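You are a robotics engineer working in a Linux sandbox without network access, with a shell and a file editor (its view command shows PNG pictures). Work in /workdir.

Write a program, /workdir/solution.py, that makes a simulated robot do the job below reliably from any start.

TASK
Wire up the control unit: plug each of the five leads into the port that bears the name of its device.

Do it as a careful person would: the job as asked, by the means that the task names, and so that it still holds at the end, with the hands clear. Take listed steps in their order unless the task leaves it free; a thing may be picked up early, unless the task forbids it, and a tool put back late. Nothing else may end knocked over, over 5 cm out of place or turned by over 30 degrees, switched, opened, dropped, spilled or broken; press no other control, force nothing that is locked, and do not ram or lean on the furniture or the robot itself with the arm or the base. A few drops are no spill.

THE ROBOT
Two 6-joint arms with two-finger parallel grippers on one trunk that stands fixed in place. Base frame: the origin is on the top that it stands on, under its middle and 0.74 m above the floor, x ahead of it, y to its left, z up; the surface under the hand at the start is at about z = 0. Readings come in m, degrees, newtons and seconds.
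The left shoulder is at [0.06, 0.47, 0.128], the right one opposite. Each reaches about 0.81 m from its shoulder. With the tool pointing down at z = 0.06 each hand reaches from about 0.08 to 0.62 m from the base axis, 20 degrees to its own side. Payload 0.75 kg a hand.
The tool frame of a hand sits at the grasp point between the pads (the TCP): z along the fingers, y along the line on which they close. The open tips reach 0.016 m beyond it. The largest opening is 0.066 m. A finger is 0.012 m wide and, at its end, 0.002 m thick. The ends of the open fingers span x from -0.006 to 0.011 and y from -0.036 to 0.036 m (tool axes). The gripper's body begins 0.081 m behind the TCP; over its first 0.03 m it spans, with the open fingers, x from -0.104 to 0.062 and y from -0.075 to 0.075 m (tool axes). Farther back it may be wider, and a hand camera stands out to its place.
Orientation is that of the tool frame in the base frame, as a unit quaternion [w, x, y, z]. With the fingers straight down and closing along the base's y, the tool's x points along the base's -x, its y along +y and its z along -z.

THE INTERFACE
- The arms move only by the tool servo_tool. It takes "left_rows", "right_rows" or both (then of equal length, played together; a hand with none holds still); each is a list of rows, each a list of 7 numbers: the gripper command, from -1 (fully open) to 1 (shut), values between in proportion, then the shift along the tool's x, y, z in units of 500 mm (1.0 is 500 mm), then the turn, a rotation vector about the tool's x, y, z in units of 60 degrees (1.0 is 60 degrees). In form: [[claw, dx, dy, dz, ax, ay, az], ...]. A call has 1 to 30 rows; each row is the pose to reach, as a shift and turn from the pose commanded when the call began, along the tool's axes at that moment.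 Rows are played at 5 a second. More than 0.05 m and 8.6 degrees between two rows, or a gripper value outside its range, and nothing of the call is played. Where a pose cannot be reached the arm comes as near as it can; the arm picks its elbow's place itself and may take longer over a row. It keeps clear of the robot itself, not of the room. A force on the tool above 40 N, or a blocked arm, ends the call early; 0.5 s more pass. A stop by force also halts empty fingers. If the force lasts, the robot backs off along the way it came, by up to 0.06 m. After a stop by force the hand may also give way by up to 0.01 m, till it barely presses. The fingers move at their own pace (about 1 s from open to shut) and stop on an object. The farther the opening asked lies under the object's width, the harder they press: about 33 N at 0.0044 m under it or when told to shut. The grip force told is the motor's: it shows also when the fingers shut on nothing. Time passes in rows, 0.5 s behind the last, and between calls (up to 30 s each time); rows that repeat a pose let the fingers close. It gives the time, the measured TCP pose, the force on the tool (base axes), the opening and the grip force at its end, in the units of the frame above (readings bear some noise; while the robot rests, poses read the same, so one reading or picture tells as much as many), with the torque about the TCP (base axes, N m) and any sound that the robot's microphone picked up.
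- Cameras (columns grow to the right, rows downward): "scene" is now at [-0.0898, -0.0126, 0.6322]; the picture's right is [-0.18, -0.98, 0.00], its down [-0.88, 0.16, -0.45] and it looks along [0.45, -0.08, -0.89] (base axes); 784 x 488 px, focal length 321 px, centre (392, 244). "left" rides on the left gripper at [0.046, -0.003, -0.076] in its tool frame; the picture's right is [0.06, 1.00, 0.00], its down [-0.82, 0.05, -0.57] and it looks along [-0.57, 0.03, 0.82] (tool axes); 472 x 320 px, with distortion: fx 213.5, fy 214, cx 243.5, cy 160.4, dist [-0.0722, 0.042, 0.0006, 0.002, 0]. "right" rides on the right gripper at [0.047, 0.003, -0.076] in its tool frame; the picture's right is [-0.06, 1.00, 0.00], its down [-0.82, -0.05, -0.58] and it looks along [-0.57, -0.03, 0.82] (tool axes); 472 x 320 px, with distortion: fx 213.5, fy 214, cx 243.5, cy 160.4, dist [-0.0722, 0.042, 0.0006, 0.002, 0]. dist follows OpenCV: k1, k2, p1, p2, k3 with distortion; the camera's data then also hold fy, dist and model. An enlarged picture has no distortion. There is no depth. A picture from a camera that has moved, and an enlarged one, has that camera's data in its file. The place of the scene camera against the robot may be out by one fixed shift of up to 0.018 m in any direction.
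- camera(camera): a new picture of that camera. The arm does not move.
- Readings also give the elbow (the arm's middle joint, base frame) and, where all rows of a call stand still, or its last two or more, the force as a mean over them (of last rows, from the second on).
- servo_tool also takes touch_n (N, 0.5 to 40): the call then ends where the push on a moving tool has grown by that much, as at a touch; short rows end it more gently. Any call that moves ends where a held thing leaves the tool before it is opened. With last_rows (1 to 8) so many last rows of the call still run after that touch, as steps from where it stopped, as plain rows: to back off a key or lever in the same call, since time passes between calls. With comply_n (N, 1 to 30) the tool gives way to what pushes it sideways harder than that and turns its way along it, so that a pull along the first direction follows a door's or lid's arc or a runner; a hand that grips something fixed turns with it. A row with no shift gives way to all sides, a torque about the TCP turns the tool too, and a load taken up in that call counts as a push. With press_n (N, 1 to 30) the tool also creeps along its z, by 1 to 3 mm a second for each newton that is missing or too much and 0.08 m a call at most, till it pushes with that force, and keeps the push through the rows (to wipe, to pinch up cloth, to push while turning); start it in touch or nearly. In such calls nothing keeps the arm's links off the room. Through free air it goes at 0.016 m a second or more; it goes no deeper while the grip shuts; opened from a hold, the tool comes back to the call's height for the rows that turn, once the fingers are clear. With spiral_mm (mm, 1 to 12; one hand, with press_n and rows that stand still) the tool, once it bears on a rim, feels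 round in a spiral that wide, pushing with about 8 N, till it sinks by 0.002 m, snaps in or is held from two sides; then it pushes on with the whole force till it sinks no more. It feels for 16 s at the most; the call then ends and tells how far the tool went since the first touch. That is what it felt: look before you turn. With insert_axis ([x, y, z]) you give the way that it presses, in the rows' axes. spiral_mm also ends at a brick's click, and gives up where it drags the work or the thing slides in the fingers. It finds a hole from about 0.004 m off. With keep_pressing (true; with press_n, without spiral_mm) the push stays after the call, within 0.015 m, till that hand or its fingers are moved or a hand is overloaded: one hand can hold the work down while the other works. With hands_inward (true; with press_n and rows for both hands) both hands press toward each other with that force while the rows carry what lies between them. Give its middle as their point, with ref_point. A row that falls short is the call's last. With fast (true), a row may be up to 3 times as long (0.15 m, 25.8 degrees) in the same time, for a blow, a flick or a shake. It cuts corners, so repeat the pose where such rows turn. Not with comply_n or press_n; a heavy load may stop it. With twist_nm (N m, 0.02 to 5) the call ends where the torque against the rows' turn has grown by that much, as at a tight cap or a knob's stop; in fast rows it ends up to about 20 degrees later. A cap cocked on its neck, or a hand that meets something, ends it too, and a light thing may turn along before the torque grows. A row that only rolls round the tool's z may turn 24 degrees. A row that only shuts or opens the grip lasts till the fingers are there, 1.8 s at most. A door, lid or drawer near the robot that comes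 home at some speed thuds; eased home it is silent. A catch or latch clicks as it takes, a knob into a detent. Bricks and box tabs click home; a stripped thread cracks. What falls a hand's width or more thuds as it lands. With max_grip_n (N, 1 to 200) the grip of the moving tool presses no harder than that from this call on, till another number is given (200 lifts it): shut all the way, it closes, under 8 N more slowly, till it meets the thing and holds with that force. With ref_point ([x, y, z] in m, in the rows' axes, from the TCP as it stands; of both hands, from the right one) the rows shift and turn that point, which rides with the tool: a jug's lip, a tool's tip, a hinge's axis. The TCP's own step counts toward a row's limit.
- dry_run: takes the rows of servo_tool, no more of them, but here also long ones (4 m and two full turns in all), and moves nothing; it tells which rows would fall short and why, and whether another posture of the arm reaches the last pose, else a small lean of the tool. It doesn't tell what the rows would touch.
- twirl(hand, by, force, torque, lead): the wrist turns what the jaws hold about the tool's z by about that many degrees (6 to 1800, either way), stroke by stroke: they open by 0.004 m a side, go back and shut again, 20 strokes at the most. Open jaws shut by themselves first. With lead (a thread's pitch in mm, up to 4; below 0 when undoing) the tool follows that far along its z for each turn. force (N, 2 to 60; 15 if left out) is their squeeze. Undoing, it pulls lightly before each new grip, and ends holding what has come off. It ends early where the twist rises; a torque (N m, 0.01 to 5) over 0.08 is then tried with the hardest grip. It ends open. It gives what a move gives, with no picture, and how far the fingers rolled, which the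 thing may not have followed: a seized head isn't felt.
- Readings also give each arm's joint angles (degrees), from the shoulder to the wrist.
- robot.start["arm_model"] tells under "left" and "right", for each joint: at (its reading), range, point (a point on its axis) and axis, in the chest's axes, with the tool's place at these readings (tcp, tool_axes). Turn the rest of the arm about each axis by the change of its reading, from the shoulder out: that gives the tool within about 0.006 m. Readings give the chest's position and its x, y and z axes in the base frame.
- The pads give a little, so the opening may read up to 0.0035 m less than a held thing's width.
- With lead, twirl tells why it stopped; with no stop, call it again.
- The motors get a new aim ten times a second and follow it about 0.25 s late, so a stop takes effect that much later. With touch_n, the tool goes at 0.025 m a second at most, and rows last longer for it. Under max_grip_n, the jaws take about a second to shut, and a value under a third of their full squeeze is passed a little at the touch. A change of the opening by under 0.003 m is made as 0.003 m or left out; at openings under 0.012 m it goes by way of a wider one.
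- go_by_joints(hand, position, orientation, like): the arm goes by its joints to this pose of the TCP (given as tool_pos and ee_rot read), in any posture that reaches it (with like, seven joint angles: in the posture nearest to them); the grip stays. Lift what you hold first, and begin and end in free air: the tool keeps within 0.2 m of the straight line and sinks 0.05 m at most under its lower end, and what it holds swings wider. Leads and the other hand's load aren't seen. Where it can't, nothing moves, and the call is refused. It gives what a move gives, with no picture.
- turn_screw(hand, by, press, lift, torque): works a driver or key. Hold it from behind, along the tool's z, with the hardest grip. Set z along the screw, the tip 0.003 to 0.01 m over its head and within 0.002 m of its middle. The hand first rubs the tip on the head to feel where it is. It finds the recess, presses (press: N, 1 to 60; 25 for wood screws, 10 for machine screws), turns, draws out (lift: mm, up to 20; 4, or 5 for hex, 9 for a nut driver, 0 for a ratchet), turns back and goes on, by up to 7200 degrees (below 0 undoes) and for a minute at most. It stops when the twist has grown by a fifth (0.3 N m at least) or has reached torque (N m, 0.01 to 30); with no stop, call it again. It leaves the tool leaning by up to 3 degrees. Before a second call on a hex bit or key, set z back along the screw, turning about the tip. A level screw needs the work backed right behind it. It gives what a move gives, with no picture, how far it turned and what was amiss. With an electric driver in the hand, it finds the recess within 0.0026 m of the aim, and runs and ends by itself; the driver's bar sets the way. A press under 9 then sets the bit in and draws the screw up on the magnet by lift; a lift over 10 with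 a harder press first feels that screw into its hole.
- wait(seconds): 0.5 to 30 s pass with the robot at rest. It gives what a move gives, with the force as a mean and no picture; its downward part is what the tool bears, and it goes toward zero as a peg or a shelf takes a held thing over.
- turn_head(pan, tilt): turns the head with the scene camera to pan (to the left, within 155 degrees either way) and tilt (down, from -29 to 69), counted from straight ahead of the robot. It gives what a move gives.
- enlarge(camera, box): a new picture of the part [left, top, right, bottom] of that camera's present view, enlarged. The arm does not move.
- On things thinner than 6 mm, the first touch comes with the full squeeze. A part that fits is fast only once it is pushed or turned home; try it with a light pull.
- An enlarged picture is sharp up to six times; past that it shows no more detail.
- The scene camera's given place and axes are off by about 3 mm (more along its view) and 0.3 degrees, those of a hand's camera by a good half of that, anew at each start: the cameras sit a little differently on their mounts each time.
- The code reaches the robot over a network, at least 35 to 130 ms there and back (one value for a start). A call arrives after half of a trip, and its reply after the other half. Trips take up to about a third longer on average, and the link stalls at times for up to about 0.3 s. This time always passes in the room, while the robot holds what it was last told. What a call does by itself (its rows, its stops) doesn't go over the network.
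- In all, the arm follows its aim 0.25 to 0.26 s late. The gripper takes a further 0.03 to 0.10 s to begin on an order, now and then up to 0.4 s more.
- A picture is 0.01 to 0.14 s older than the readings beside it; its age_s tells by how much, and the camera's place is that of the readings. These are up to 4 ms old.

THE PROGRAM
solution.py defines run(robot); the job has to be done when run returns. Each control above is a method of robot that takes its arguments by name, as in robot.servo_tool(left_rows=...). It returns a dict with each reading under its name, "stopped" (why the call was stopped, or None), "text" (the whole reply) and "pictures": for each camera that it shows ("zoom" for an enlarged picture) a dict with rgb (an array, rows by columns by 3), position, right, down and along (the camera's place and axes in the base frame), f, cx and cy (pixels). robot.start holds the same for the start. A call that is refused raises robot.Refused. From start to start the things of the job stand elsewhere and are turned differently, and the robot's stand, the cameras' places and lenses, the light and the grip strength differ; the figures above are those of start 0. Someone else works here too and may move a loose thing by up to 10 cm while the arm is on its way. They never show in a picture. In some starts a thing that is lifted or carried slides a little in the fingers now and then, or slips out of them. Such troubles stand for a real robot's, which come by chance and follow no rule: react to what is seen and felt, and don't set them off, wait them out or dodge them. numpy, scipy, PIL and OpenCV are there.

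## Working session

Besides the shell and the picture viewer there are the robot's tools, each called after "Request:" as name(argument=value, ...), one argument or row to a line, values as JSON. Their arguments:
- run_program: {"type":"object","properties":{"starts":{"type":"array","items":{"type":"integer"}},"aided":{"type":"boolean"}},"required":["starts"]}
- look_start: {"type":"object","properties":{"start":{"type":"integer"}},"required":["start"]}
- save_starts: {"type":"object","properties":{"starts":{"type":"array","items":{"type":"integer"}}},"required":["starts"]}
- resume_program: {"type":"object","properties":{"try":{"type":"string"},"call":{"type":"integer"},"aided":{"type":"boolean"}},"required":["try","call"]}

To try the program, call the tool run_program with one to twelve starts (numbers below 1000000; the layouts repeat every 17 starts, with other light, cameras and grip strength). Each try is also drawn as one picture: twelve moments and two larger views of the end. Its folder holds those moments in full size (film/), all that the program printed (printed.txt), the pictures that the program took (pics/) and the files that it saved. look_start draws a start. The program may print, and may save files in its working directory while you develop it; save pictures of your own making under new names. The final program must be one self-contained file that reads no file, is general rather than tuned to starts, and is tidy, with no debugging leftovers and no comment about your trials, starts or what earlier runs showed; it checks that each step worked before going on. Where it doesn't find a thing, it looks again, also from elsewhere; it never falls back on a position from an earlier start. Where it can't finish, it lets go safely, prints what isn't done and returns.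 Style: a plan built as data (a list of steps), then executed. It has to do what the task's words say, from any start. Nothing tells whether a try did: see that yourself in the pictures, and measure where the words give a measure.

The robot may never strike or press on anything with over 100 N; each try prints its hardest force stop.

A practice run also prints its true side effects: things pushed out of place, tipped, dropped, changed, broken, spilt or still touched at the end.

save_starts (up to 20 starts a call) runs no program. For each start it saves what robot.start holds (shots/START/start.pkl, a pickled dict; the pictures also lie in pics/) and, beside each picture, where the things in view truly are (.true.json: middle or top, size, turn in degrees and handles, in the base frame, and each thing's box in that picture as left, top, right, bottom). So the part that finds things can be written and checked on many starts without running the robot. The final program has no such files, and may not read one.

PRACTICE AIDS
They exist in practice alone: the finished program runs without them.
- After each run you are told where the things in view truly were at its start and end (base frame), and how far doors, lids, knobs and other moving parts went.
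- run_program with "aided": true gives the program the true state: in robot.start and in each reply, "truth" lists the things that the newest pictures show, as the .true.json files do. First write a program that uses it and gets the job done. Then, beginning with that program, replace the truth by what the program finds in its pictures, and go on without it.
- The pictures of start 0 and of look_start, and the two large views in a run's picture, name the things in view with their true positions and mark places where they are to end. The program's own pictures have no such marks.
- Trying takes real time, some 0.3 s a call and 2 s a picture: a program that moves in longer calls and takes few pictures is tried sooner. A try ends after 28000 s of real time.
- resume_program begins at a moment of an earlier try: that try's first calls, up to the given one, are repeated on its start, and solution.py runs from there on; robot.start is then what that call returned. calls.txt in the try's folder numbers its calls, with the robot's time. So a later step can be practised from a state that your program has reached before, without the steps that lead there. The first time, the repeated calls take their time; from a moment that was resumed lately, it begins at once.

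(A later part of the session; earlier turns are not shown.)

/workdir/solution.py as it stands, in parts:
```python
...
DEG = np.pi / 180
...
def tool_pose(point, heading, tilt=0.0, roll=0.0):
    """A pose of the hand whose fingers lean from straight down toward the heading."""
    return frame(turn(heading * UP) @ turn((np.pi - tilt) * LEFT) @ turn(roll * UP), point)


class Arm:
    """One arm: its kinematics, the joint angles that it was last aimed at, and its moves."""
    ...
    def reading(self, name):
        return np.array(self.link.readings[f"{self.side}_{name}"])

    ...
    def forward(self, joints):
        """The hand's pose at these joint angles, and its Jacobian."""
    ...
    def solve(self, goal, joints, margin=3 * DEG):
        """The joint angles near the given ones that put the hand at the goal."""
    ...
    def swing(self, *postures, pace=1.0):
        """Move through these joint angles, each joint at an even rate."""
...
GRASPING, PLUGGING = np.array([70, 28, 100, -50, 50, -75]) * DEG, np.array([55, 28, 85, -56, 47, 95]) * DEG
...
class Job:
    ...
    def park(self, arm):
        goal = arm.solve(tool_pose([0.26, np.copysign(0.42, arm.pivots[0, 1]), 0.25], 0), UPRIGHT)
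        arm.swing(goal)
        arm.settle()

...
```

View /workdir/view/a.png

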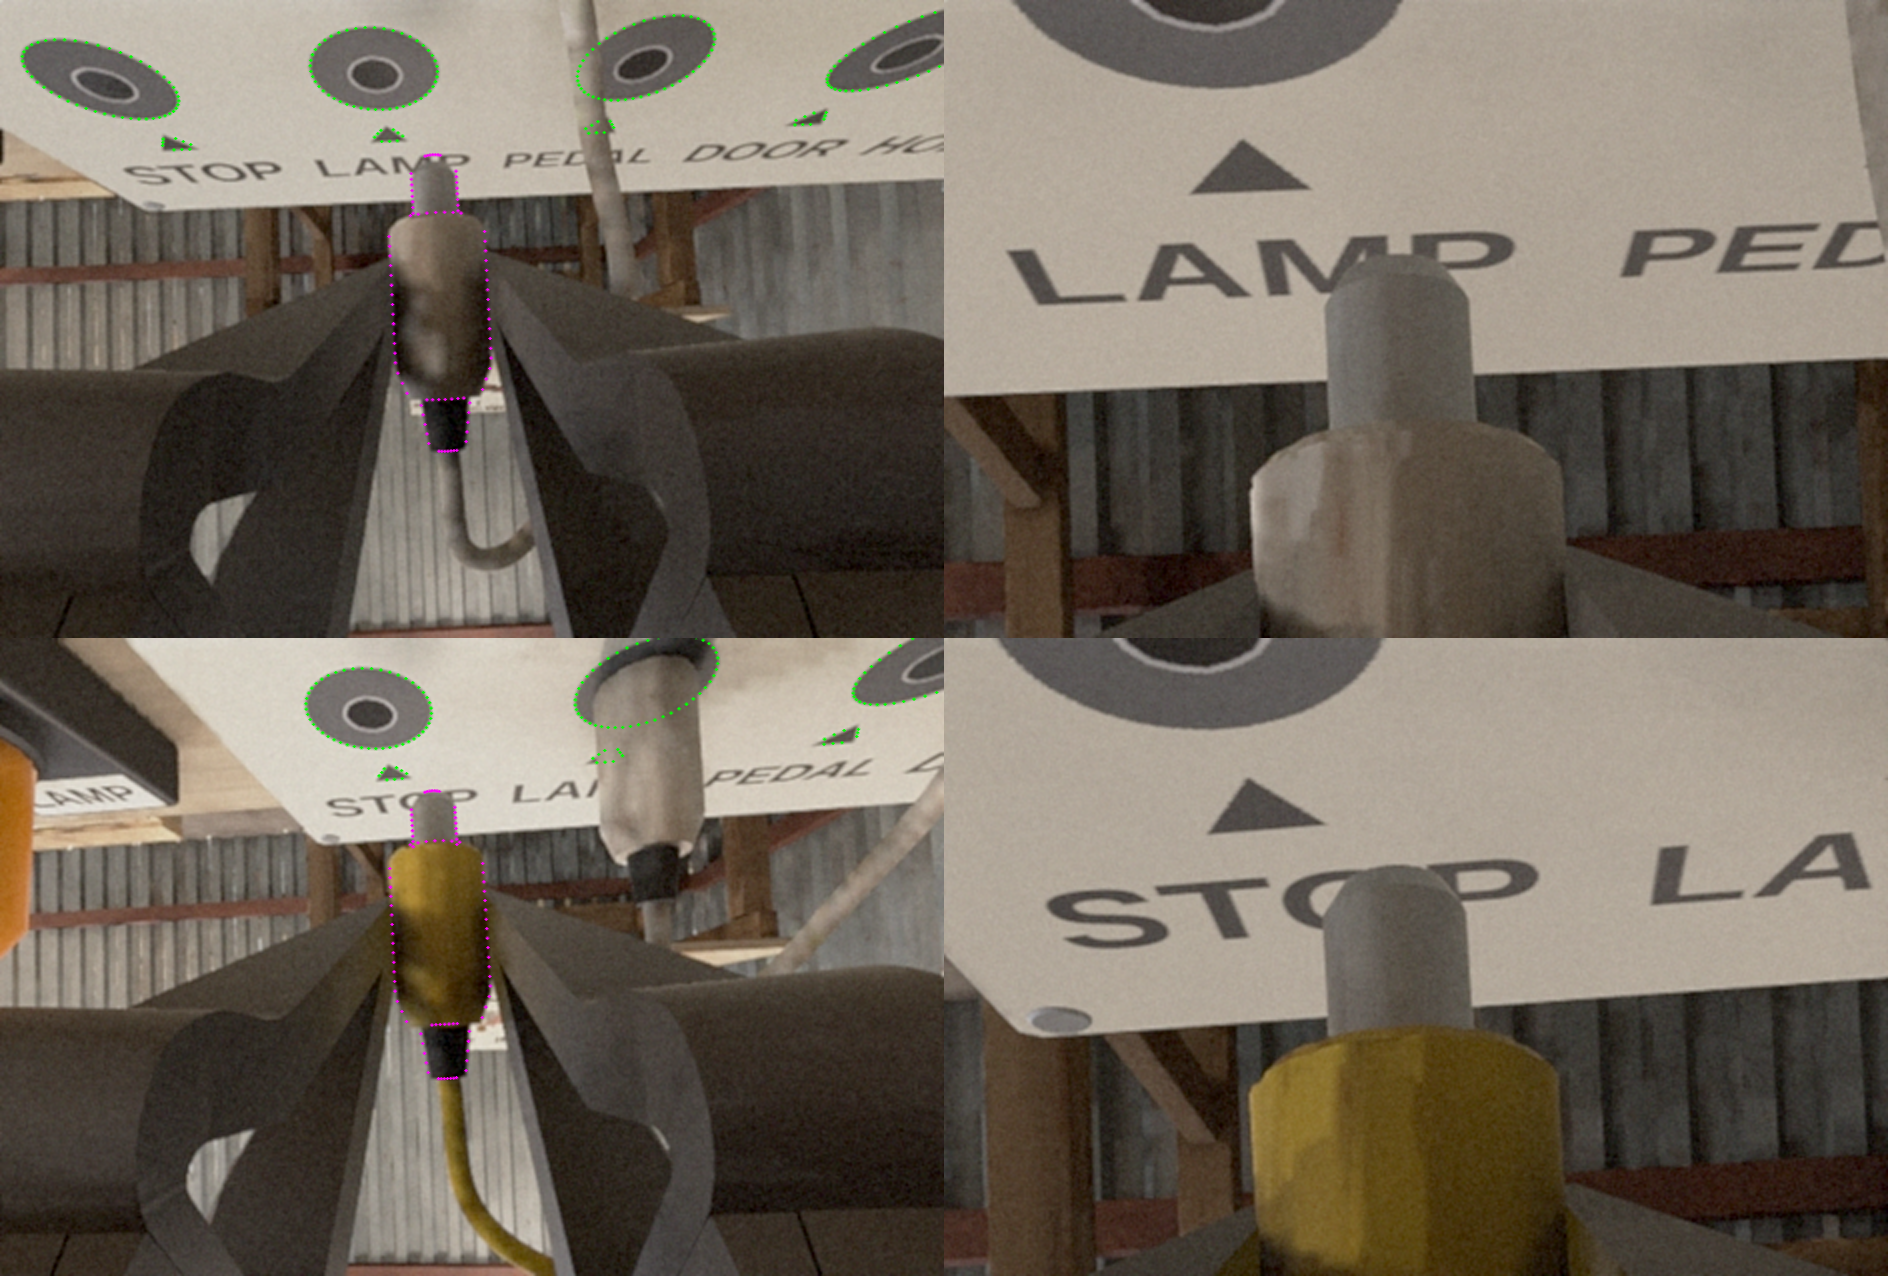

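```bash
cd /workdir && for s in 19 23; do echo "## $s"; grep -E '^  tip|^  F|=====|snap' runs/010_start$s/log.txt | awk '/^  F/{f=$2; next} /=====/{f=""} {print f, $0}' | sed 's/ring//; s/  tip//' | cut -c1-130 | awk -v s=$s '/=====/{n++} (s==19 && (n<=2||n==4)) || (s==23 && n==3)'; done
```

```text
## 19
 ===== white 20.70
  [13.9 6.5 19.7] dir [2.7 -1.6] cam [-1.2 -38.4 98.4] [-3.5 6.1] 0.92  0.75 F [-0.20 0.20 1.30] 
  [3.6 -3.0 -0.1] dir [0.73 -1.31] cam [-1.1 -38.2 98.4] [-3.2 6.5] 0.91  0.86 F [4.1 7.4 -0.3] 
  [-0.41 -0.90 -0.99] dir [1.15 -0.21] cam [-1.0 -38.1 99.0] [-3.2 7.8] 0.92  0.75 F [4.2 6.7 -0.8] 
  [-0.75 -0.52 -0.42] dir [0.28 0.47] cam [-0.9 -37.5 98.9] [-3.0 7.8] 0.84  0.74 F [2.6 3.6 0.0] 
  [-0.74 -0.47 -0.42] dir [0.25 0.63] cam [-0.9 -37.5 98.9] [-2.9 7.8] 0.83  0.74 F [2.3 1.9 0.6] 
  [-1.07 0.04 -0.09] dir [-0.02 0.56] cam [-1.0 -37.4 99.0] [-3.0 7.8] 0.84  0.74 F [0.30 -1.40 -1.30] 
4  [-2.4 0.8 1.1] dir [-0.60 0.78] cam [-0.9 -37.5 99.0] [-2.8 7.8] 0.81  0.75 F [-1.8 -3.1 -1.0] 
7  [-3.5 0.8 -0.2] dir [-1.14 0.25] cam [-1.1 -38.1 99.1] [-3.3 7.8] 0.83  0.74 F [-2.1 -4.4 3.1] 
7  [-3.4 0.7 -0.2] dir [-1.7 0.1] cam [-1.1 -38.1 99.0] [-3.4 7.8] 0.80  0.74 F [-2.7 -4.9 3.2] 
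7  [-5.2 0.9 1.0] dir [-3.9 0.0] cam [-1.1 -38.1 98.0] [-3.4 6.1] 0.99  0.74 F [0.8 2.5 -1.2] 
 ===== yellow 63.00
  [9.9 7.6 19.4] dir [-1.48 -1.29] cam [-1.1 -39.4 95.9] [-3.1 1.8] 1.00  0.79 F [-0.4 1.0 1.6] 
  [0.5 -2.8 -0.3] dir [-3.3 -1.1] cam [-1.1 -39.5 94.5] [-3.2 -0.8] 1.00  0.82 F [3.9 5.7 -1.7] 
  [0.68 -0.05 0.81] dir [1.37 -0.00] cam [-1.1 -39.4 95.3] [-3.1 0.7] 0.91  0.74 F [2.3 4.7 -1.9] 
  [-0.67 0.16 0.83] dir [1.7 -0.1] cam [-1.2 -39.4 95.3] [-3.3 0.7] 0.88  0.75 F [2.0 4.8 -2.0] 
4  [-1.01 -0.91 -0.41] dir [1.8 -0.1] cam [-1.1 -39.4 95.3] [-3.1 0.7] 0.99  0.79 F [2.0 3.4 -0.4] 
4  [-1.28 -0.87 -0.56] dir [1.7 0.0] cam [-1.0 -39.4 95.3] [-3.1 0.7] 0.97  0.79 F [0.6 2.4 2.1] 
7  [-2.5 -0.8 -1.7] dir [1.44 0.24] cam [-1.0 -39.4 95.3] [-3.0 0.7] 0.90  0.86 F [-0.6 -0.9 2.0] 
10  [-3.1 -0.6 -2.0] dir [1.43 0.37] cam [-1.0 -39.4 95.3] [-3.0 0.7] 0.92  0.86 F [1.6 -0.1 6.1] 
13  [-3.1 -0.5 -2.3] dir [1.24 0.41] cam [-1.2 -39.4 95.3] [-3.2 0.7] 0.86  0.82 F [2.7 1.9 8.0] 
16  [-3.2 -0.1 -3.6] dir [0.88 0.88] cam [-1.1 -39.4 95.3] [-3.1 0.7] 0.88  0.74 F [3.6 4.0 8.3] 
16  [-3.2 0.2 -5.6] dir [0.54 1.35] cam [-1.0 -39.4 95.3] [-3.0 0.7] 0.90  0.77 F [3.8 3.8 7.7] 
16  [-3.1 0.0 -6.2] dir [0.55 1.25] cam [-1.1 -39.4 95.3] [-3.2 0.7] 0.90  0.74 F [1.9 2.6 9.4] 
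19  [-2.9 0.1 -7.3] dir [0.27 1.35] cam [-1.1 -39.4 95.3] [-3.2 0.7] 0.84  0.68 F [1.3 1.3 13.1] 
22  [-2.9 0.1 -7.4] dir [0.3 1.5] cam [-1.1 -39.4 95.3] [-3.2 0.7] 0.85  0.68 F [0.3 1.4 17.7] 
25  [-2.8 0.3 -8.1] dir [0.1 2.1] cam [-1.0 -39.4 95.3] [-3.0 0.7] 0.78  0.63 F [-0.1 1.9 19.3] 
25  [-2.4 0.3 -8.2] dir [0.3 2.2] cam [-0.9 -39.4 95.4] [-2.9 1.1] 0.82  0.65 F [1.7 1.2 -2.2] 
 ===== blue 159.60
  [2.6 1.3 21.1] dir [-5.2 2.3] cam [2.4 -35.8 93.8] [3.5 -1.1] 1.00  1.00 F [-0.40 -0.10 0.80] snap
  [-0.1 2.1 12.6] dir [-0.54 -0.00] cam [2.3 -35.8 94.0] [3.4 -0.9] 0.99  1.00 F [1.4 -1.1 1.7] snap
  [-0.2 1.3 9.6] dir [0.38 -0.39] cam [2.3 -36.2 93.0] [3.3 -0.6] 0.90  0.95 F [0.00 -0.70 0.70] snap
  [-2.3 1.2 0.5] dir [-0.12 0.48] cam [2.3 -36.1 93.0] [3.4 -0.6] 0.99  0.74 F [-2.1 3.9 0.7] snap
  [-1.6 -1.3 -0.3] dir [-0.21 0.58] cam [2.3 -36.1 93.0] [3.4 -0.6] 0.99  0.77 F [-2.4 4.1 -0.6] snap
  [-1.38 -1.05 -0.25] dir [-0.20 0.70] cam [2.3 -36.1 93.0] [3.4 -0.6] 0.97  0.75 F [-4.0 3.6 0.5] snap
  [-0.05 0.65 -0.20] dir [-0.22 0.65] cam [2.3 -36.1 93.0] [3.4 -0.6] 1.00  0.74 F [-2.8 2.2 0.9] snap
  [0.00 0.59 -0.24] dir [-0.22 0.54] cam [2.3 -36.1 93.0] [3.3 -0.6] 0.99  0.75 F [-2.3 2.7 1.3] 
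4  [-0.3 -0.1 -1.7] dir [-0.47 0.84] cam [2.3 -36.1 93.0] [3.4 -0.6] 0.92  0.75 F [-5.4 3.9 3.8] 
4  [-0.5 -0.2 -2.1] dir [-0.59 1.27] cam [2.3 -36.1 93.0] [3.5 -0.6] 0.91  0.74 F [-4.9 4.9 5.2] 
7  [-0.6 -0.3 -2.2] dir [-0.7 1.8] cam [2.3 -36.0 93.0] [3.5 -0.6] 0.85  0.74 F [-7.1 6.6 9.5] 
10  [-0.7 -0.2 -2.3] dir [-0.9 2.3] cam [2.3 -36.1 93.1] [3.5 -0.6] 0.86  0.74 F [-9.7 9.1 16.4] 
13  [-0.8 0.1 -7.2] dir [-1.4 2.9] cam [2.3 -35.8 93.1] [3.5 -0.6] 0.72  0.72 F [-4.1 3.6 12.9] 
13  [-0.5 0.0 -7.2] dir [-1.5 2.9] cam [2.3 -35.6 93.1] [3.4 -0.6] 0.70  0.72 F [-8.7 6.5 16.4] 
16  [-0.1 0.2 -7.2] dir [-1.5 3.4] cam [2.3 -35.2 93.1] [3.6 -0.6] 0.66  0.72 F [-5.9 5.4 18.9] 
19  [0.1 -0.1 -7.8] dir [-1.8 2.7] cam [2.0 -34.9 93.1] [2.8 -0.6] 0.72  0.75 F [-4.3 4.9 21.9] 
22  [0.0 -0.3 -8.0] dir [-2.0 2.5] cam [1.8 -34.9 93.1] [2.3 -0.6] 0.68  0.77 F [-5.9 5.7 25.4] 
25  [0.1 -0.3 -8.3] dir [-2.2 2.6] cam [1.8 -34.4 93.1] [2.2 -0.6] 0.66  0.77 F [-3.9 3.7 27.5] 
25  [3.0 -0.2 -8.4] dir [0.8 2.5] cam [2.0 -34.4 95.9] [2.3 2.6] 0.83  0.79 F [-4.1 3.4 4.7] 
## 23
 ===== orange 93.60
  [-4.8 1.0 18.4] dir [-0.23 1.34] cam [1.3 -33.6 96.7] [3.6 4.5] 0.92  1.00 F [-1.0 -0.2 2.0] snap
  [0.9 0.3 16.9] dir [0.40 -0.05] cam [1.3 -33.6 96.7] [3.7 4.5] 0.92  1.00 F [-0.30 -0.80 1.50] snap
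  [-0.5 -0.1 9.4] dir [0.05 -0.14] cam [1.3 -33.6 96.7] [3.6 4.4] 0.92  0.84 F [0.30 -1.00 0.80] snap
  [-0.6 -0.6 5.2] dir [-0.16 -0.19] cam [1.3 -33.7 96.7] [3.6 4.4] 0.91  0.81 F [0.6 -0.2 2.0] snap
  [0.2 0.1 1.7] dir [-0.18 -0.19] cam [1.3 -33.6 96.7] [3.5 4.4] 0.91  0.75 F [0.1 -0.5 1.7] snap
  [0.22 0.25 -1.05] dir [-0.29 -0.00] cam [1.3 -33.7 96.7] [3.6 4.4] 0.90  0.79 F [0.4 -0.4 2.3] 
4  [0.2 0.4 -2.6] dir [-0.33 0.20] cam [1.3 -33.6 96.7] [3.7 4.3] 0.83  0.79 F [-0.7 -1.0 6.3] 
4  [0.3 0.0 -3.8] dir [-0.21 -0.09] cam [1.2 -33.6 96.7] [3.5 4.3] 0.83  0.75 F [-0.6 0.6 6.1] 
7  [0.4 -0.0 -6.0] dir [-0.19 -0.05] cam [1.3 -33.6 96.7] [3.7 4.3] 0.86  0.74 F [2.1 -1.4 7.6] 
7  [0.4 -0.1 -6.8] dir [-0.08 -0.07] cam [1.2 -33.6 96.7] [3.5 4.3] 0.82  0.77 F [1.7 -0.8 10.3] 
10  [0.4 -0.0 -7.6] dir [0.12 0.26] cam [1.4 -33.6 96.7] [3.8 4.3] 0.70  0.70 F [-0.9 0.1 13.9] 
13  [0.3 -0.0 -10.7] dir [0.15 0.09] cam [1.3 -33.6 96.7] [3.6 4.3] 0.69  0.61 F [1.3 -1.0 14.8] 
13  [0.2 -0.1 -12.0] dir [0.11 -0.10] cam [1.2 -33.6 96.7] [3.5 4.3] 0.67  0.61 F [2.4 -1.0 15.4] 
13  [0.2 -0.2 -12.0] dir [0.11 -0.18] cam [1.2 -33.6 96.7] [3.4 4.3] 0.67  0.63 F [-0.2 0.6 17.0] 
16  [0.3 -0.1 -12.0] dir [0.28 -0.13] cam [1.2 -33.6 96.7] [3.4 4.3] 0.67  0.61 F [1.6 -1.2 18.9] 
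19  [0.3 -0.2 -12.0] dir [0.39 -0.23] cam [1.2 -33.6 96.7] [3.3 4.3] 0.67  0.61 F [-0.9 -1.3 21.9] 
22  [0.3 -0.2 -12.0] dir [0.40 -0.21] cam [1.2 -33.6 96.7] [3.3 4.3] 0.67  0.61 F [-1.0 -0.1 25.1] 
25  [0.3 -0.2 -12.0] dir [0.39 -0.19] cam [1.2 -33.6 96.7] [3.4 4.3] 0.67  0.61 F [0.1 0.0 26.0] 
25  [-2.6 -0.4 -12.0] dir [-3.2 -0.6] cam [1.0 -33.8 93.8] [3.1 0.7] 0.77  0.61 F [0.80 0.60 0.70] 
```

```bash
cd /workdir && cat src/[a-y]_*.py src/z_dbg.py > solution.py && cat >> solution.py <<'E'
def run(robot):
    job = Job(robot); out = {}
    for arm in job.arms: job.park(arm)
    rng = np.random.default_rng(1)
    for arm, sy in zip(job.arms, (1, -1)):
        q0 = arm.solve(tool_pose([0.43, 0.07 * sy, 0.19], 0, 52 * DEG), PLUGGING)
        arm.swing(q0); D = []
        def rec(): D.append((arm.aim.copy(), arm.joints, np.r_[arm.reading('ft_force'), arm.reading('wrist_torque')], arm.forward(arm.joints)[1], arm.reading('joint angles')[Arm.JOINTS]))
        rec()
        for i in range(40):
            q = q0 + 0.6 * (arm.aim - q0) + rng.normal(size=6) * DEG * [0.7, 1.3, 0.9, 1.2, 1.2, 1.5] * (1.5 if i % 2 else 0.5)
            arm.swing(q); rec()
            if i % 10 == 9: arm.swing(q); rec()
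        out[arm.side] = D
        job.park(arm)
    pickle.dump(out, open('fric.pkl', 'wb'))
E
```

```text
(no output)
```

Request:
run_program(
  starts=[0,19,23,33,20,21,22,24],
  aided=true,
)

```text
start 0: the program ran to its end; ended at 92 s after 98 calls; force stops 0; side effects: none; picture: runs/011_start0/film.png
truly, at the start (base frame, m): grey lead middle [0.231, -0.268, 0.003]; grey plug middle [0.302, -0.026, 0.009], turned 107.0 degrees; yellow lead middle [0.255, -0.252, 0.004]; yellow plug middle [0.302, -0.094, 0.01], turned 107.0 degrees; white lead middle [0.317, -0.214, 0.004]; white plug middle [0.382, -0.156, 0.01], turned 98.0 degrees; blue lead middle [0.201, 0.181, 0.004]; blue plug middle [0.256, 0.104, 0.01], turned 108.0 degrees; orange lead middle [0.143, 0.211, 0.003]; orange plug middle [0.273, 0.045, 0.009], turned 101.0 degrees; spare stop button middle [0.524, -0.293, 0.05], slid to 0.0 (shut 0.0, open 0.008); spare pedal middle [0.381, 0.392, 0.036], turned to -0.0 degrees (shut 0.0, open 11.0)
truly, at the end (base frame, m): grey lead middle [0.231, -0.268, 0.003]; grey plug middle [0.302, -0.026, 0.009], turned 107.0 degrees; yellow lead middle [0.255, -0.252, 0.004]; yellow plug middle [0.302, -0.094, 0.01], turned 107.0 degrees; white lead middle [0.317, -0.214, 0.004]; white plug middle [0.382, -0.156, 0.01], turned 98.0 degrees; blue lead middle [0.201, 0.181, 0.004]; blue plug middle [0.256, 0.104, 0.01], turned 108.0 degrees; orange lead middle [0.143, 0.211, 0.003]; orange plug middle [0.273, 0.045, 0.009], turned 101.0 degrees; spare pedal middle [0.381, 0.392, 0.036], turned to -0.0 degrees (shut 0.0, open 11.0); spare stop button middle [0.524, -0.293, 0.05], slid to 0.0 (shut 0.0, open 0.008)
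truly, parts that move: spare stop button slides from 0 (shut) to 8 (open) mm: 0 at the start, 0 to 0 on the way, 0 at the end; spare pedal turns from 0 (shut) to 11 (open) degrees: -0 at the start, -0 to -0 on the way, -0 at the end

start 19: the program ran to its end; ended at 90 s after 98 calls; force stops 0; side effects: none; picture: runs/011_start19/film.png
truly, at the start (base frame, m): grey lead middle [0.18, -0.181, 0.003]; grey plug middle [0.323, 0.037, 0.009], turned 88.0 degrees; yellow lead middle [0.204, -0.172, 0.004]; yellow plug middle [0.29, -0.035, 0.009], turned 86.0 degrees; white lead middle [0.274, -0.147, 0.004]; white plug middle [0.347, -0.087, 0.01], turned 84.0 degrees; blue lead middle [0.302, 0.267, 0.004]; blue plug middle [0.349, 0.184, 0.01], turned 76.0 degrees; orange lead middle [0.258, 0.301, 0.003]; orange plug middle [0.353, 0.119, 0.009], turned 78.0 degrees; spare stop button middle [0.45, -0.299, 0.05], slid to 0.0 (shut 0.0, open 0.008); spare pedal middle [0.53, 0.396, 0.036], turned to -0.0 degrees (shut 0.0, open 11.0)
truly, at the end (base frame, m): grey lead middle [0.18, -0.181, 0.003]; grey plug middle [0.323, 0.037, 0.009], turned 88.0 degrees; yellow lead middle [0.204, -0.172, 0.004]; yellow plug middle [0.29, -0.035, 0.009], turned 86.0 degrees; white lead middle [0.274, -0.147, 0.004]; white plug middle [0.347, -0.087, 0.01], turned 84.0 degrees; blue lead middle [0.302, 0.267, 0.004]; blue plug middle [0.349, 0.184, 0.01], turned 76.0 degrees; orange lead middle [0.258, 0.301, 0.003]; orange plug middle [0.353, 0.119, 0.009], turned 78.0 degrees; spare stop button middle [0.45, -0.299, 0.05], slid to 0.0 (shut 0.0, open 0.008); spare pedal middle [0.53, 0.396, 0.036], turned to -0.0 degrees (shut 0.0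, open 11.0)
truly, parts that move: spare stop button slides from 0 (shut) to 8 (open) mm: 0 at the start, 0 to 0 on the way, 0 at the end; spare pedal turns from 0 (shut) to 11 (open) degrees: -0 at the start, -0 to -0 on the way, -0 at the end

start 23: the program ran to its end; ended at 94 s after 98 calls; force stops 0; side effects: none; picture: runs/011_start23/film.png
truly, at the start (base frame, m): grey lead middle [0.246, -0.163, 0.003]; grey plug middle [0.383, 0.095, 0.009], turned 92.0 degrees; yellow lead middle [0.287, -0.144, 0.004]; yellow plug middle [0.395, 0.025, 0.01], turned 88.0 degrees; white lead middle [0.32, -0.115, 0.004]; white plug middle [0.371, -0.024, 0.01], turned 93.0 degrees; blue lead middle [0.321, 0.275, 0.004]; blue plug middle [0.372, 0.177, 0.01], turned 83.0 degrees; orange lead middle [0.268, 0.318, 0.003]; orange plug middle [0.363, 0.137, 0.009], turned 92.0 degrees; spare stop button middle [0.516, -0.262, 0.05], slid to 0.0 (shut 0.0, open 0.008); spare pedal middle [0.537, 0.438, 0.036], turned to -0.0 degrees (shut 0.0, open 11.0)
truly, at the end (base frame, m): grey lead middle [0.246, -0.163, 0.003]; grey plug middle [0.383, 0.095, 0.009], turned 92.0 degrees; yellow lead middle [0.287, -0.144, 0.004]; yellow plug middle [0.395, 0.025, 0.01], turned 88.0 degrees; white lead middle [0.32, -0.115, 0.004]; white plug middle [0.371, -0.024, 0.01], turned 93.0 degrees; blue lead middle [0.321, 0.275, 0.004]; blue plug middle [0.372, 0.177, 0.01], turned 83.0 degrees; orange lead middle [0.268, 0.318, 0.003]; orange plug middle [0.363, 0.137, 0.009], turned 92.0 degrees; spare pedal middle [0.537, 0.438, 0.036], turned to -0.0 degrees (shut 0.0, open 11.0); spare stop button middle [0.516, -0.262, 0.05], slid to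 0.0 (shut 0.0, open 0.008)
truly, parts that move: spare stop button slides from 0 (shut) to 8 (open) mm: 0 at the start, 0 to 0 on the way, 0 at the end; spare pedal turns from 0 (shut) to 11 (open) degrees: -0 at the start, -0 to -0 on the way, -0 at the end

start 33: the program ran to its end; ended at 100 s after 98 calls; force stops 0; side effects: none; picture: runs/011_start33/film.png
truly, at the start (base frame, m): grey lead middle [0.242, -0.302, 0.003]; grey plug middle [0.363, -0.064, 0.009], turned 87.0 degrees; yellow lead middle [0.292, -0.29, 0.004]; yellow plug middle [0.409, -0.156, 0.01], turned 82.0 degrees; white lead middle [0.324, -0.268, 0.004]; white plug middle [0.381, -0.198, 0.01], turned 95.0 degrees; blue lead middle [0.31, 0.138, 0.004]; blue plug middle [0.345, 0.048, 0.01], turned 93.0 degrees; orange lead middle [0.284, 0.177, 0.004]; orange plug middle [0.408, -0.024, 0.009], turned 89.0 degrees; spare pedal middle [0.534, 0.304, 0.036], turned to -0.0 degrees (shut 0.0, open 11.0); spare stop button middle [0.52, -0.396, 0.05], slid to 0.0 (shut 0.0, open 0.008)
truly, at the end (base frame, m): grey lead middle [0.242, -0.302, 0.003]; grey plug middle [0.363, -0.064, 0.009], turned 87.0 degrees; yellow lead middle [0.292, -0.29, 0.004]; yellow plug middle [0.409, -0.156, 0.01], turned 82.0 degrees; white lead middle [0.324, -0.268, 0.004]; white plug middle [0.381, -0.198, 0.01], turned 95.0 degrees; blue lead middle [0.31, 0.138, 0.004]; blue plug middle [0.345, 0.048, 0.01], turned 93.0 degrees; orange lead middle [0.284, 0.177, 0.004]; orange plug middle [0.408, -0.024, 0.009], turned 89.0 degrees; spare stop button middle [0.52, -0.396, 0.05], slid to 0.0 (shut 0.0, open 0.008); spare pedal middle [0.534, 0.304, 0.036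], turned to -0.0 degrees (shut 0.0, open 11.0)
truly, parts that move: spare pedal turns from 0 (shut) to 11 (open) degrees: -0 at the start, -0 to -0 on the way, -0 at the end; spare stop button slides from 0 (shut) to 8 (open) mm: 0 at the start, 0 to 0 on the way, 0 at the end

start 20: the program ran to its end; ended at 92 s after 98 calls; force stops 0; side effects: none; picture: runs/011_start20/film.png
truly, at the start (base frame, m): grey lead middle [0.221, -0.165, 0.003]; grey plug middle [0.371, 0.089, 0.009], turned 92.0 degrees; yellow lead middle [0.246, -0.153, 0.004]; yellow plug middle [0.341, -0.019, 0.009], turned 81.0 degrees; white lead middle [0.301, -0.127, 0.004]; white plug middle [0.37, -0.063, 0.01], turned 89.0 degrees; blue lead middle [0.304, 0.265, 0.004]; blue plug middle [0.359, 0.168, 0.01], turned 86.0 degrees; orange lead middle [0.263, 0.316, 0.004]; orange plug middle [0.379, 0.127, 0.009], turned 89.0 degrees; spare stop button middle [0.487, -0.267, 0.05], slid to 0.0 (shut 0.0, open 0.008); spare pedal middle [0.521, 0.432, 0.036], turned to -0.0 degrees (shut 0.0, open 11.0)
truly, at the end (base frame, m): grey lead middle [0.221, -0.165, 0.003]; grey plug middle [0.371, 0.089, 0.009], turned 92.0 degrees; yellow lead middle [0.246, -0.153, 0.004]; yellow plug middle [0.341, -0.019, 0.009], turned 81.0 degrees; white lead middle [0.301, -0.127, 0.004]; white plug middle [0.37, -0.063, 0.01], turned 89.0 degrees; blue lead middle [0.304, 0.265, 0.004]; blue plug middle [0.359, 0.168, 0.01], turned 86.0 degrees; orange lead middle [0.263, 0.316, 0.004]; orange plug middle [0.379, 0.127, 0.009], turned 89.0 degrees; spare pedal middle [0.521, 0.432, 0.036], turned to -0.0 degrees (shut 0.0, open 11.0); spare stop button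 middle [0.487, -0.267, 0.05], slid to 0.0 (shut 0.0, open 0.008)
truly, parts that move: spare stop button slides from 0 (shut) to 8 (open) mm: 0 at the start, 0 to 0 on the way, 0 at the end; spare pedal turns from 0 (shut) to 11 (open) degrees: -0 at the start, -0 to -0 on the way, -0 at the end

start 21: the program ran to its end; ended at 97 s after 98 calls; force stops 0; side effects: none; picture: runs/011_start21/film.png
truly, at the start (base frame, m): grey lead middle [0.237, -0.224, 0.003]; grey plug middle [0.349, 0.014, 0.009], turned 88.0 degrees; yellow lead middle [0.267, -0.209, 0.004]; yellow plug middle [0.348, -0.059, 0.009], turned 92.0 degrees; white lead middle [0.306, -0.192, 0.004]; white plug middle [0.335, -0.112, 0.01], turned 93.0 degrees; blue lead middle [0.306, 0.233, 0.004]; blue plug middle [0.372, 0.174, 0.01], turned 91.0 degrees; orange lead middle [0.267, 0.255, 0.004]; orange plug middle [0.394, 0.07, 0.009], turned 98.0 degrees; spare stop button middle [0.518, -0.31, 0.05], slid to 0.0 (shut 0.0, open 0.008); spare pedal middle [0.513, 0.39, 0.036], turned to -0.0 degrees (shut 0.0, open 11.0)
truly, at the end (base frame, m): grey lead middle [0.237, -0.224, 0.003]; grey plug middle [0.349, 0.014, 0.009], turned 88.0 degrees; yellow lead middle [0.267, -0.209, 0.004]; yellow plug middle [0.348, -0.059, 0.009], turned 92.0 degrees; white lead middle [0.306, -0.192, 0.004]; white plug middle [0.335, -0.112, 0.01], turned 93.0 degrees; blue lead middle [0.306, 0.233, 0.004]; blue plug middle [0.372, 0.174, 0.01], turned 91.0 degrees; orange lead middle [0.267, 0.255, 0.004]; orange plug middle [0.394, 0.07, 0.009], turned 98.0 degrees; spare pedal middle [0.513, 0.39, 0.036], turned to -0.0 degrees (shut 0.0, open 11.0);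 spare stop button middle [0.518, -0.31, 0.05], slid to 0.0 (shut 0.0, open 0.008)
truly, parts that move: spare stop button slides from 0 (shut) to 8 (open) mm: 0 at the start, 0 to 0 on the way, 0 at the end; spare pedal turns from 0 (shut) to 11 (open) degrees: -0 at the start, -0 to -0 on the way, -0 at the end

start 22: the program ran to its end; ended at 99 s after 98 calls; force stops 0; side effects: none; picture: runs/011_start22/film.png
truly, at the start (base frame, m): grey lead middle [0.248, -0.264, 0.003]; grey plug middle [0.345, -0.042, 0.009], turned 90.0 degrees; yellow lead middle [0.281, -0.247, 0.004]; yellow plug middle [0.352, -0.094, 0.009], turned 96.0 degrees; white lead middle [0.324, -0.223, 0.004]; white plug middle [0.356, -0.145, 0.01], turned 93.0 degrees; blue lead middle [0.288, 0.204, 0.004]; blue plug middle [0.328, 0.129, 0.01], turned 89.0 degrees; orange lead middle [0.258, 0.23, 0.003]; orange plug middle [0.396, 0.089, 0.009], turned 97.0 degrees; spare stop button middle [0.538, -0.334, 0.05], slid to 0.0 (shut 0.0, open 0.008); spare pedal middle [0.502, 0.365, 0.036], turned to -0.0 degrees (shut 0.0, open 11.0)
truly, at the end (base frame, m): grey lead middle [0.248, -0.264, 0.003]; grey plug middle [0.345, -0.042, 0.009], turned 90.0 degrees; yellow lead middle [0.281, -0.247, 0.004]; yellow plug middle [0.352, -0.094, 0.009], turned 96.0 degrees; white lead middle [0.324, -0.223, 0.004]; white plug middle [0.356, -0.145, 0.01], turned 93.0 degrees; blue lead middle [0.288, 0.204, 0.004]; blue plug middle [0.328, 0.129, 0.01], turned 89.0 degrees; orange lead middle [0.258, 0.23, 0.003]; orange plug middle [0.396, 0.089, 0.009], turned 97.0 degrees; spare pedal middle [0.502, 0.365, 0.036], turned to -0.0 degrees (shut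 0.0, open 11.0); spare stop button middle [0.538, -0.334, 0.05], slid to 0.0 (shut 0.0, open 0.008)
truly, parts that move: spare stop button slides from 0 (shut) to 8 (open) mm: 0 at the start, 0 to 0 on the way, 0 at the end; spare pedal turns from 0 (shut) to 11 (open) degrees: -0 at the start, -0 to -0 on the way, -0 at the end

start 24: the program ran to its end; ended at 103 s after 98 calls; force stops 0; side effects: none; picture: runs/011_start24/film.png
truly, at the start (base frame, m): grey lead middle [0.229, -0.265, 0.003]; grey plug middle [0.302, 0.014, 0.009], turned 109.0 degrees; yellow lead middle [0.246, -0.245, 0.004]; yellow plug middle [0.285, -0.079, 0.01], turned 96.0 degrees; white lead middle [0.294, -0.212, 0.004]; white plug middle [0.327, -0.123, 0.01], turned 107.0 degrees; blue lead middle [0.21, 0.187, 0.004]; blue plug middle [0.29, 0.132, 0.01], turned 103.0 degrees; orange lead middle [0.136, 0.216, 0.003]; orange plug middle [0.263, 0.089, 0.009], turned 103.0 degrees; spare stop button middle [0.516, -0.298, 0.05], slid to 0.0 (shut 0.0, open 0.008); spare pedal middle [0.378, 0.388, 0.036], turned to -0.0 degrees (shut 0.0, open 11.0)
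truly, at the end (base frame, m): grey lead middle [0.229, -0.265, 0.003]; grey plug middle [0.302, 0.014, 0.009], turned 109.0 degrees; yellow lead middle [0.246, -0.245, 0.004]; yellow plug middle [0.285, -0.079, 0.01], turned 96.0 degrees; white lead middle [0.294, -0.212, 0.004]; white plug middle [0.327, -0.123, 0.01], turned 107.0 degrees; blue lead middle [0.21, 0.187, 0.004]; blue plug middle [0.29, 0.132, 0.01], turned 103.0 degrees; orange lead middle [0.136, 0.216, 0.003]; orange plug middle [0.263, 0.089, 0.009], turned 103.0 degrees; spare pedal middle [0.378, 0.388, 0.036], turned to -0.0 degrees (shut 0.0, open 11.0); spare stop button middle [0.516, -0.298, 0.05], slid to 0.0 (shut 0.0, open 0.008)
truly, parts that move: spare stop button slides from 0 (shut) to 8 (open) mm: 0 at the start, 0 to 0 on the way, 0 at the end; spare pedal turns from 0 (shut) to 11 (open) degrees: -0 at the start, -0 to -0 on the way, -0 at the end
```

```bash
cd /workdir && python3 - <<'E'
import pickle,numpy as np,cv2
np.set_printoptions(precision=2,suppress=True,linewidth=220)
K0=np.array([250, 260, 260, 62, 145, 9.5])
for s in (0,19,23,33,20,21,22,24):
    O=pickle.load(open(f'runs/011_start{s}/fric.pkl','rb'))
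    for h,D in O.items():
        A=np.degrees([d[0] for d in D]);Q=np.degrees([d[1] for d in D]);T=np.array([d[3].T@d[2] for d in D]); E=A-Q; dQ=np.diff(Q,axis=0); E1=E[1:]
        kp=[np.polyfit(np.radians(E[:,j]),T[:,j],1)[0] for j in range(6)]
        up=[E1[dQ[:,j]>0.3,j] for j in range(6)]; dn=[E1[dQ[:,j]<-0.3,j] for j in range(6)]
        m=lambda L:np.array([np.median(x) if len(x) else np.nan for x in L]); sd=lambda L:np.array([x.std() if len(x) else np.nan for x in L])
        print(s,h[0],'kp',np.array(kp)/K0,'c',(m(up)+m(dn))/2,'h',(m(up)-m(dn))/2,'sd',(sd(up)+sd(dn))/2)
D=pickle.load(open('runs/011_start19/fric.pkl','rb'))['right']
A=np.degrees([d[0] for d in D]);Q=np.degrees([d[1] for d in D])
for i in range(1,24): print(A[i]-A[i-1],Q[i]-Q[i-1],A[i]-Q[i])
E
```

```text
0 l kp [ 0.18 -0.16 -0.31 -0.12 -0.1   0.12] c [-0.02 -1.1  -0.43 -0.29 -0.06 -0.01] h [0.06 0.79 0.52 0.21 0.23 0.16] sd [0.11 0.14 0.23 0.2  0.21 0.21]
0 r kp [ 0.09 -0.14 -0.21 -0.02 -0.37  0.18] c [ 0.03 -1.09 -0.23 -0.31 -0.02  0.13] h [0.01 0.8  0.33 0.18 0.22 0.24] sd [0.13 0.23 0.33 0.19 0.21 0.28]
19 l kp [ 0.   -0.16 -0.39 -0.07  0.05 -0.15] c [-0.05 -1.03 -0.49 -0.3  -0.04  0.04] h [0.11 0.79 0.38 0.25 0.22 0.24] sd [0.09 0.12 0.26 0.21 0.2  0.22]
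19 r kp [ 0.19 -0.13 -0.46  0.1  -0.29 -0.18] c [ 0.06 -1.14 -0.46 -0.21  0.05  0.05] h [0.12 0.83 0.33 0.2  0.27 0.16] sd [0.14 0.11 0.18 0.19 0.21 0.25]
23 l kp [ 0.03 -0.15 -0.41 -0.26  0.1  -0.24] c [-0.02 -1.02 -0.53 -0.25 -0.03 -0.04] h [0.1  0.85 0.36 0.15 0.21 0.14] sd [0.09 0.14 0.29 0.21 0.22 0.24]
23 r kp [ 0.22 -0.16 -0.35  0.04 -0.22 -0.09] c [ 0.05 -1.13 -0.53 -0.24  0.05 -0.15] h [0.08 0.79 0.24 0.15 0.24 0.15] sd [0.1  0.15 0.29 0.23 0.17 0.31]
33 l kp [ 0.07 -0.2  -0.41 -0.17  0.11  0.01] c [-0.02 -1.17 -0.44 -0.27  0.05 -0.03] h [0.11 0.9  0.43 0.21 0.18 0.16] sd [0.11 0.08 0.35 0.21 0.2  0.23]
33 r kp [ 0.22 -0.12 -0.4   0.05 -0.31  0.01] c [-0.02 -1.12 -0.41 -0.24 -0.08 -0.02] h [0.08 0.79 0.39 0.22 0.27 0.13] sd [0.07 0.1  0.13 0.18 0.18 0.16]
20 l kp [ 0.17 -0.17 -0.38 -0.27 -0.25 -0.03] c [-0.04 -0.98 -0.67 -0.36 -0.09  0.09] h [0.11 0.71 0.34 0.18 0.17 0.19] sd [0.1  0.18 0.26 0.22 0.27 0.23]
20 r kp [ 0.15 -0.14 -0.47 -0.08 -0.43  0.1 ] c [ 0.02 -1.16 -0.4  -0.25  0.02 -0.01] h [0.07 0.78 0.37 0.2  0.2  0.13] sd [0.14 0.16 0.17 0.15 0.2  0.21]
21 l kp [ 0.33 -0.18 -0.43 -0.11  0.15 -0.06] c [-0.02 -1.16 -0.52 -0.33 -0.05  0.04] h [0.06 0.86 0.32 0.2  0.15 0.18] sd [0.06 0.11 0.17 0.24 0.17 0.24]
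21 r kp [ 0.23 -0.14 -0.48 -0.01 -0.49 -0.27] c [ 0.02 -1.05 -0.54 -0.17  0.03 -0.13] h [0.06 0.75 0.33 0.2  0.19 0.2 ] sd [0.11 0.1  0.15 0.15 0.19 0.23]
22 l kp [ 0.13 -0.16 -0.41 -0.2   0.   -0.11] c [-0.03 -1.14 -0.52 -0.18  0.03 -0.04] h [0.15 0.79 0.34 0.11 0.14 0.26] sd [0.08 0.12 0.24 0.2  0.21 0.18]
22 r kp [ 0.18 -0.13 -0.44  0.   -0.52  0.01] c [ 0.01 -1.04 -0.49 -0.3  -0.    0.04] h [0.09 0.73 0.38 0.22 0.23 0.15] sd [0.09 0.1  0.22 0.18 0.18 0.21]
24 l kp [ 0.04 -0.15 -0.37 -0.28  0.04 -0.03] c [-0.   -1.15 -0.4  -0.4  -0.02  0.1 ] h [0.1  0.82 0.39 0.25 0.16 0.16] sd [0.13 0.13 0.21 0.22 0.23 0.19]
24 r kp [-0.1  -0.11 -0.41 -0.16 -0.36  0.1 ] c [ 0.01 -1.1  -0.58 -0.26  0.02 -0.  ] h [0.06 0.72 0.19 0.18 0.3  0.12] sd [0.08 0.13 0.21 0.17 0.14 0.25]
[ 0.03 -0.12  0.09 -0.96  1.09 -0.45] [-0.03 -0.02  0.01 -0.76  0.4  -0.26] [-0.07 -0.62 -0.35 -0.68  0.09  0.15]
[-1.63  1.25 -0.52  0.97 -1.05  0.05] [-1.71  0.94 -0.08  0.48 -0.8  -0.04] [ 0.01 -0.31 -0.79 -0.19 -0.15  0.23]
[ 0.72 -0.94  0.48 -0.28 -0.54  0.22] [ 0.72  0.14 -0.24 -0.07 -0.27  0.2 ] [ 0.02 -1.39 -0.07 -0.4  -0.43  0.25]
[ 0.82 -0.53 -1.18  1.23 -2.97 -2.25] [ 0.78 -0.07 -0.66  1.22 -2.72 -2.01] [ 0.06 -1.85 -0.59 -0.4  -0.68  0.02]
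[ 0.04 -0.75  0.47 -0.41  1.93  0.29] [-0.05 -0.62 -0.17 -0.26  1.19 -0.05] [ 0.15 -1.98  0.05 -0.55  0.06  0.36]
[-0.65  1.08 -3.05  5.37 -0.64 -0.78] [-0.37 -0.02 -2.21  4.9  -0.37 -0.58] [-0.13 -0.88 -0.79 -0.08 -0.22  0.15]
[ 0.57 -0.03  0.69 -1.98  1.39  0.83] [ 0.19 -0.01 -0.08 -1.3   0.91  0.72] [ 0.25 -0.9  -0.02 -0.77  0.26  0.27]
[-0.26  0.96 -0.01 -0.78  0.68 -0.68] [ 0.    0.3   0.12 -1.06  0.6  -0.39] [-0.01 -0.24 -0.15 -0.49  0.35 -0.03]
[-0.34 -0.52  0.82 -0.65  0.13  1.7 ] [-0.3   0.01  0.73 -0.63  0.18  1.47] [-0.06 -0.77 -0.05 -0.51  0.3   0.21]
[ 0.42  0.35 -0.17  0.21  3.21 -0.27] [ 0.19  0.01 -0.09  0.13  3.21 -0.11] [ 0.17 -0.43 -0.13 -0.43  0.3   0.05]
[0. 0. 0. 0. 0. 0.] [ 0.06  0.12  0.06 -0.13  0.24  0.07] [ 0.12 -0.55 -0.19 -0.31  0.06 -0.02]
[-0.1  -0.41  0.74 -1.5  -1.21  0.32] [-0.    0.01  0.1  -1.4  -0.52  0.13] [ 0.02 -0.97  0.44 -0.41 -0.63  0.17]
[ 1.66 -0.14  1.1   1.24 -1.35  3.64] [ 1.74 -0.09  1.68  0.84 -1.72  3.58] [-0.06 -1.02 -0.14 -0.01 -0.26  0.23]
[-0.74 -0.61  0.06 -1.04 -1.11 -1.07] [-0.46  0.02  0.17 -0.72 -0.96 -0.48] [-0.33 -1.66 -0.25 -0.33 -0.41 -0.36]
[-1.97  2.87  0.09 -1.71 -1.46 -1.48] [-2.26  1.45  0.2  -1.76 -1.79 -1.26] [-0.04 -0.23 -0.36 -0.28 -0.08 -0.58]
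[ 0.49 -1.67 -0.25  0.02  0.45  0.68] [ 0.44  0.05 -0.03 -0.05  0.44  0.01] [ 0.01 -1.95 -0.58 -0.22 -0.07  0.09]
[ 1.57 -0.29  0.9  -2.28  1.73 -0.37] [ 1.59 -0.25  0.45 -2.09  1.56 -0.32] [-0.02 -1.99 -0.13 -0.41  0.1   0.05]
[-0.08  0.83 -1.12  1.19 -0.77  0.29] [-0.01 -0.02 -0.46  0.65 -0.29  0.5 ] [-0.09 -1.14 -0.79  0.14 -0.38 -0.15]
[-1.6  -1.51  0.63  1.66  0.33 -2.05] [-1.52 -0.48 -0.09  1.75  0.11 -2.04] [-0.17 -2.16 -0.08  0.05 -0.16 -0.17]
[ 0.23  0.64  0.1  -1.12  0.57  0.86] [-0.02 -0.04  0.04 -0.32  0.2   0.42] [ 0.08 -1.49 -0.02 -0.74  0.2   0.28]
[ 1.25 -0.85  1.18 -1.57  0.86 -0.9 ] [ 1.13 -0.37  1.18 -1.64  0.72 -0.5 ] [ 0.2  -1.97 -0.02 -0.67  0.35 -0.12]
[0. 0. 0. 0. 0. 0.] [-0.03 -0.16  0.18 -0.12 -0.15  0.11] [ 0.23 -1.81 -0.2  -0.56  0.5  -0.23]
[ 0.07  0.8  -0.74  0.94 -0.49  1.46] [ 0.1   0.09 -0.4   0.36  0.11  0.89] [ 0.19 -1.09 -0.54  0.02 -0.1   0.34]
```

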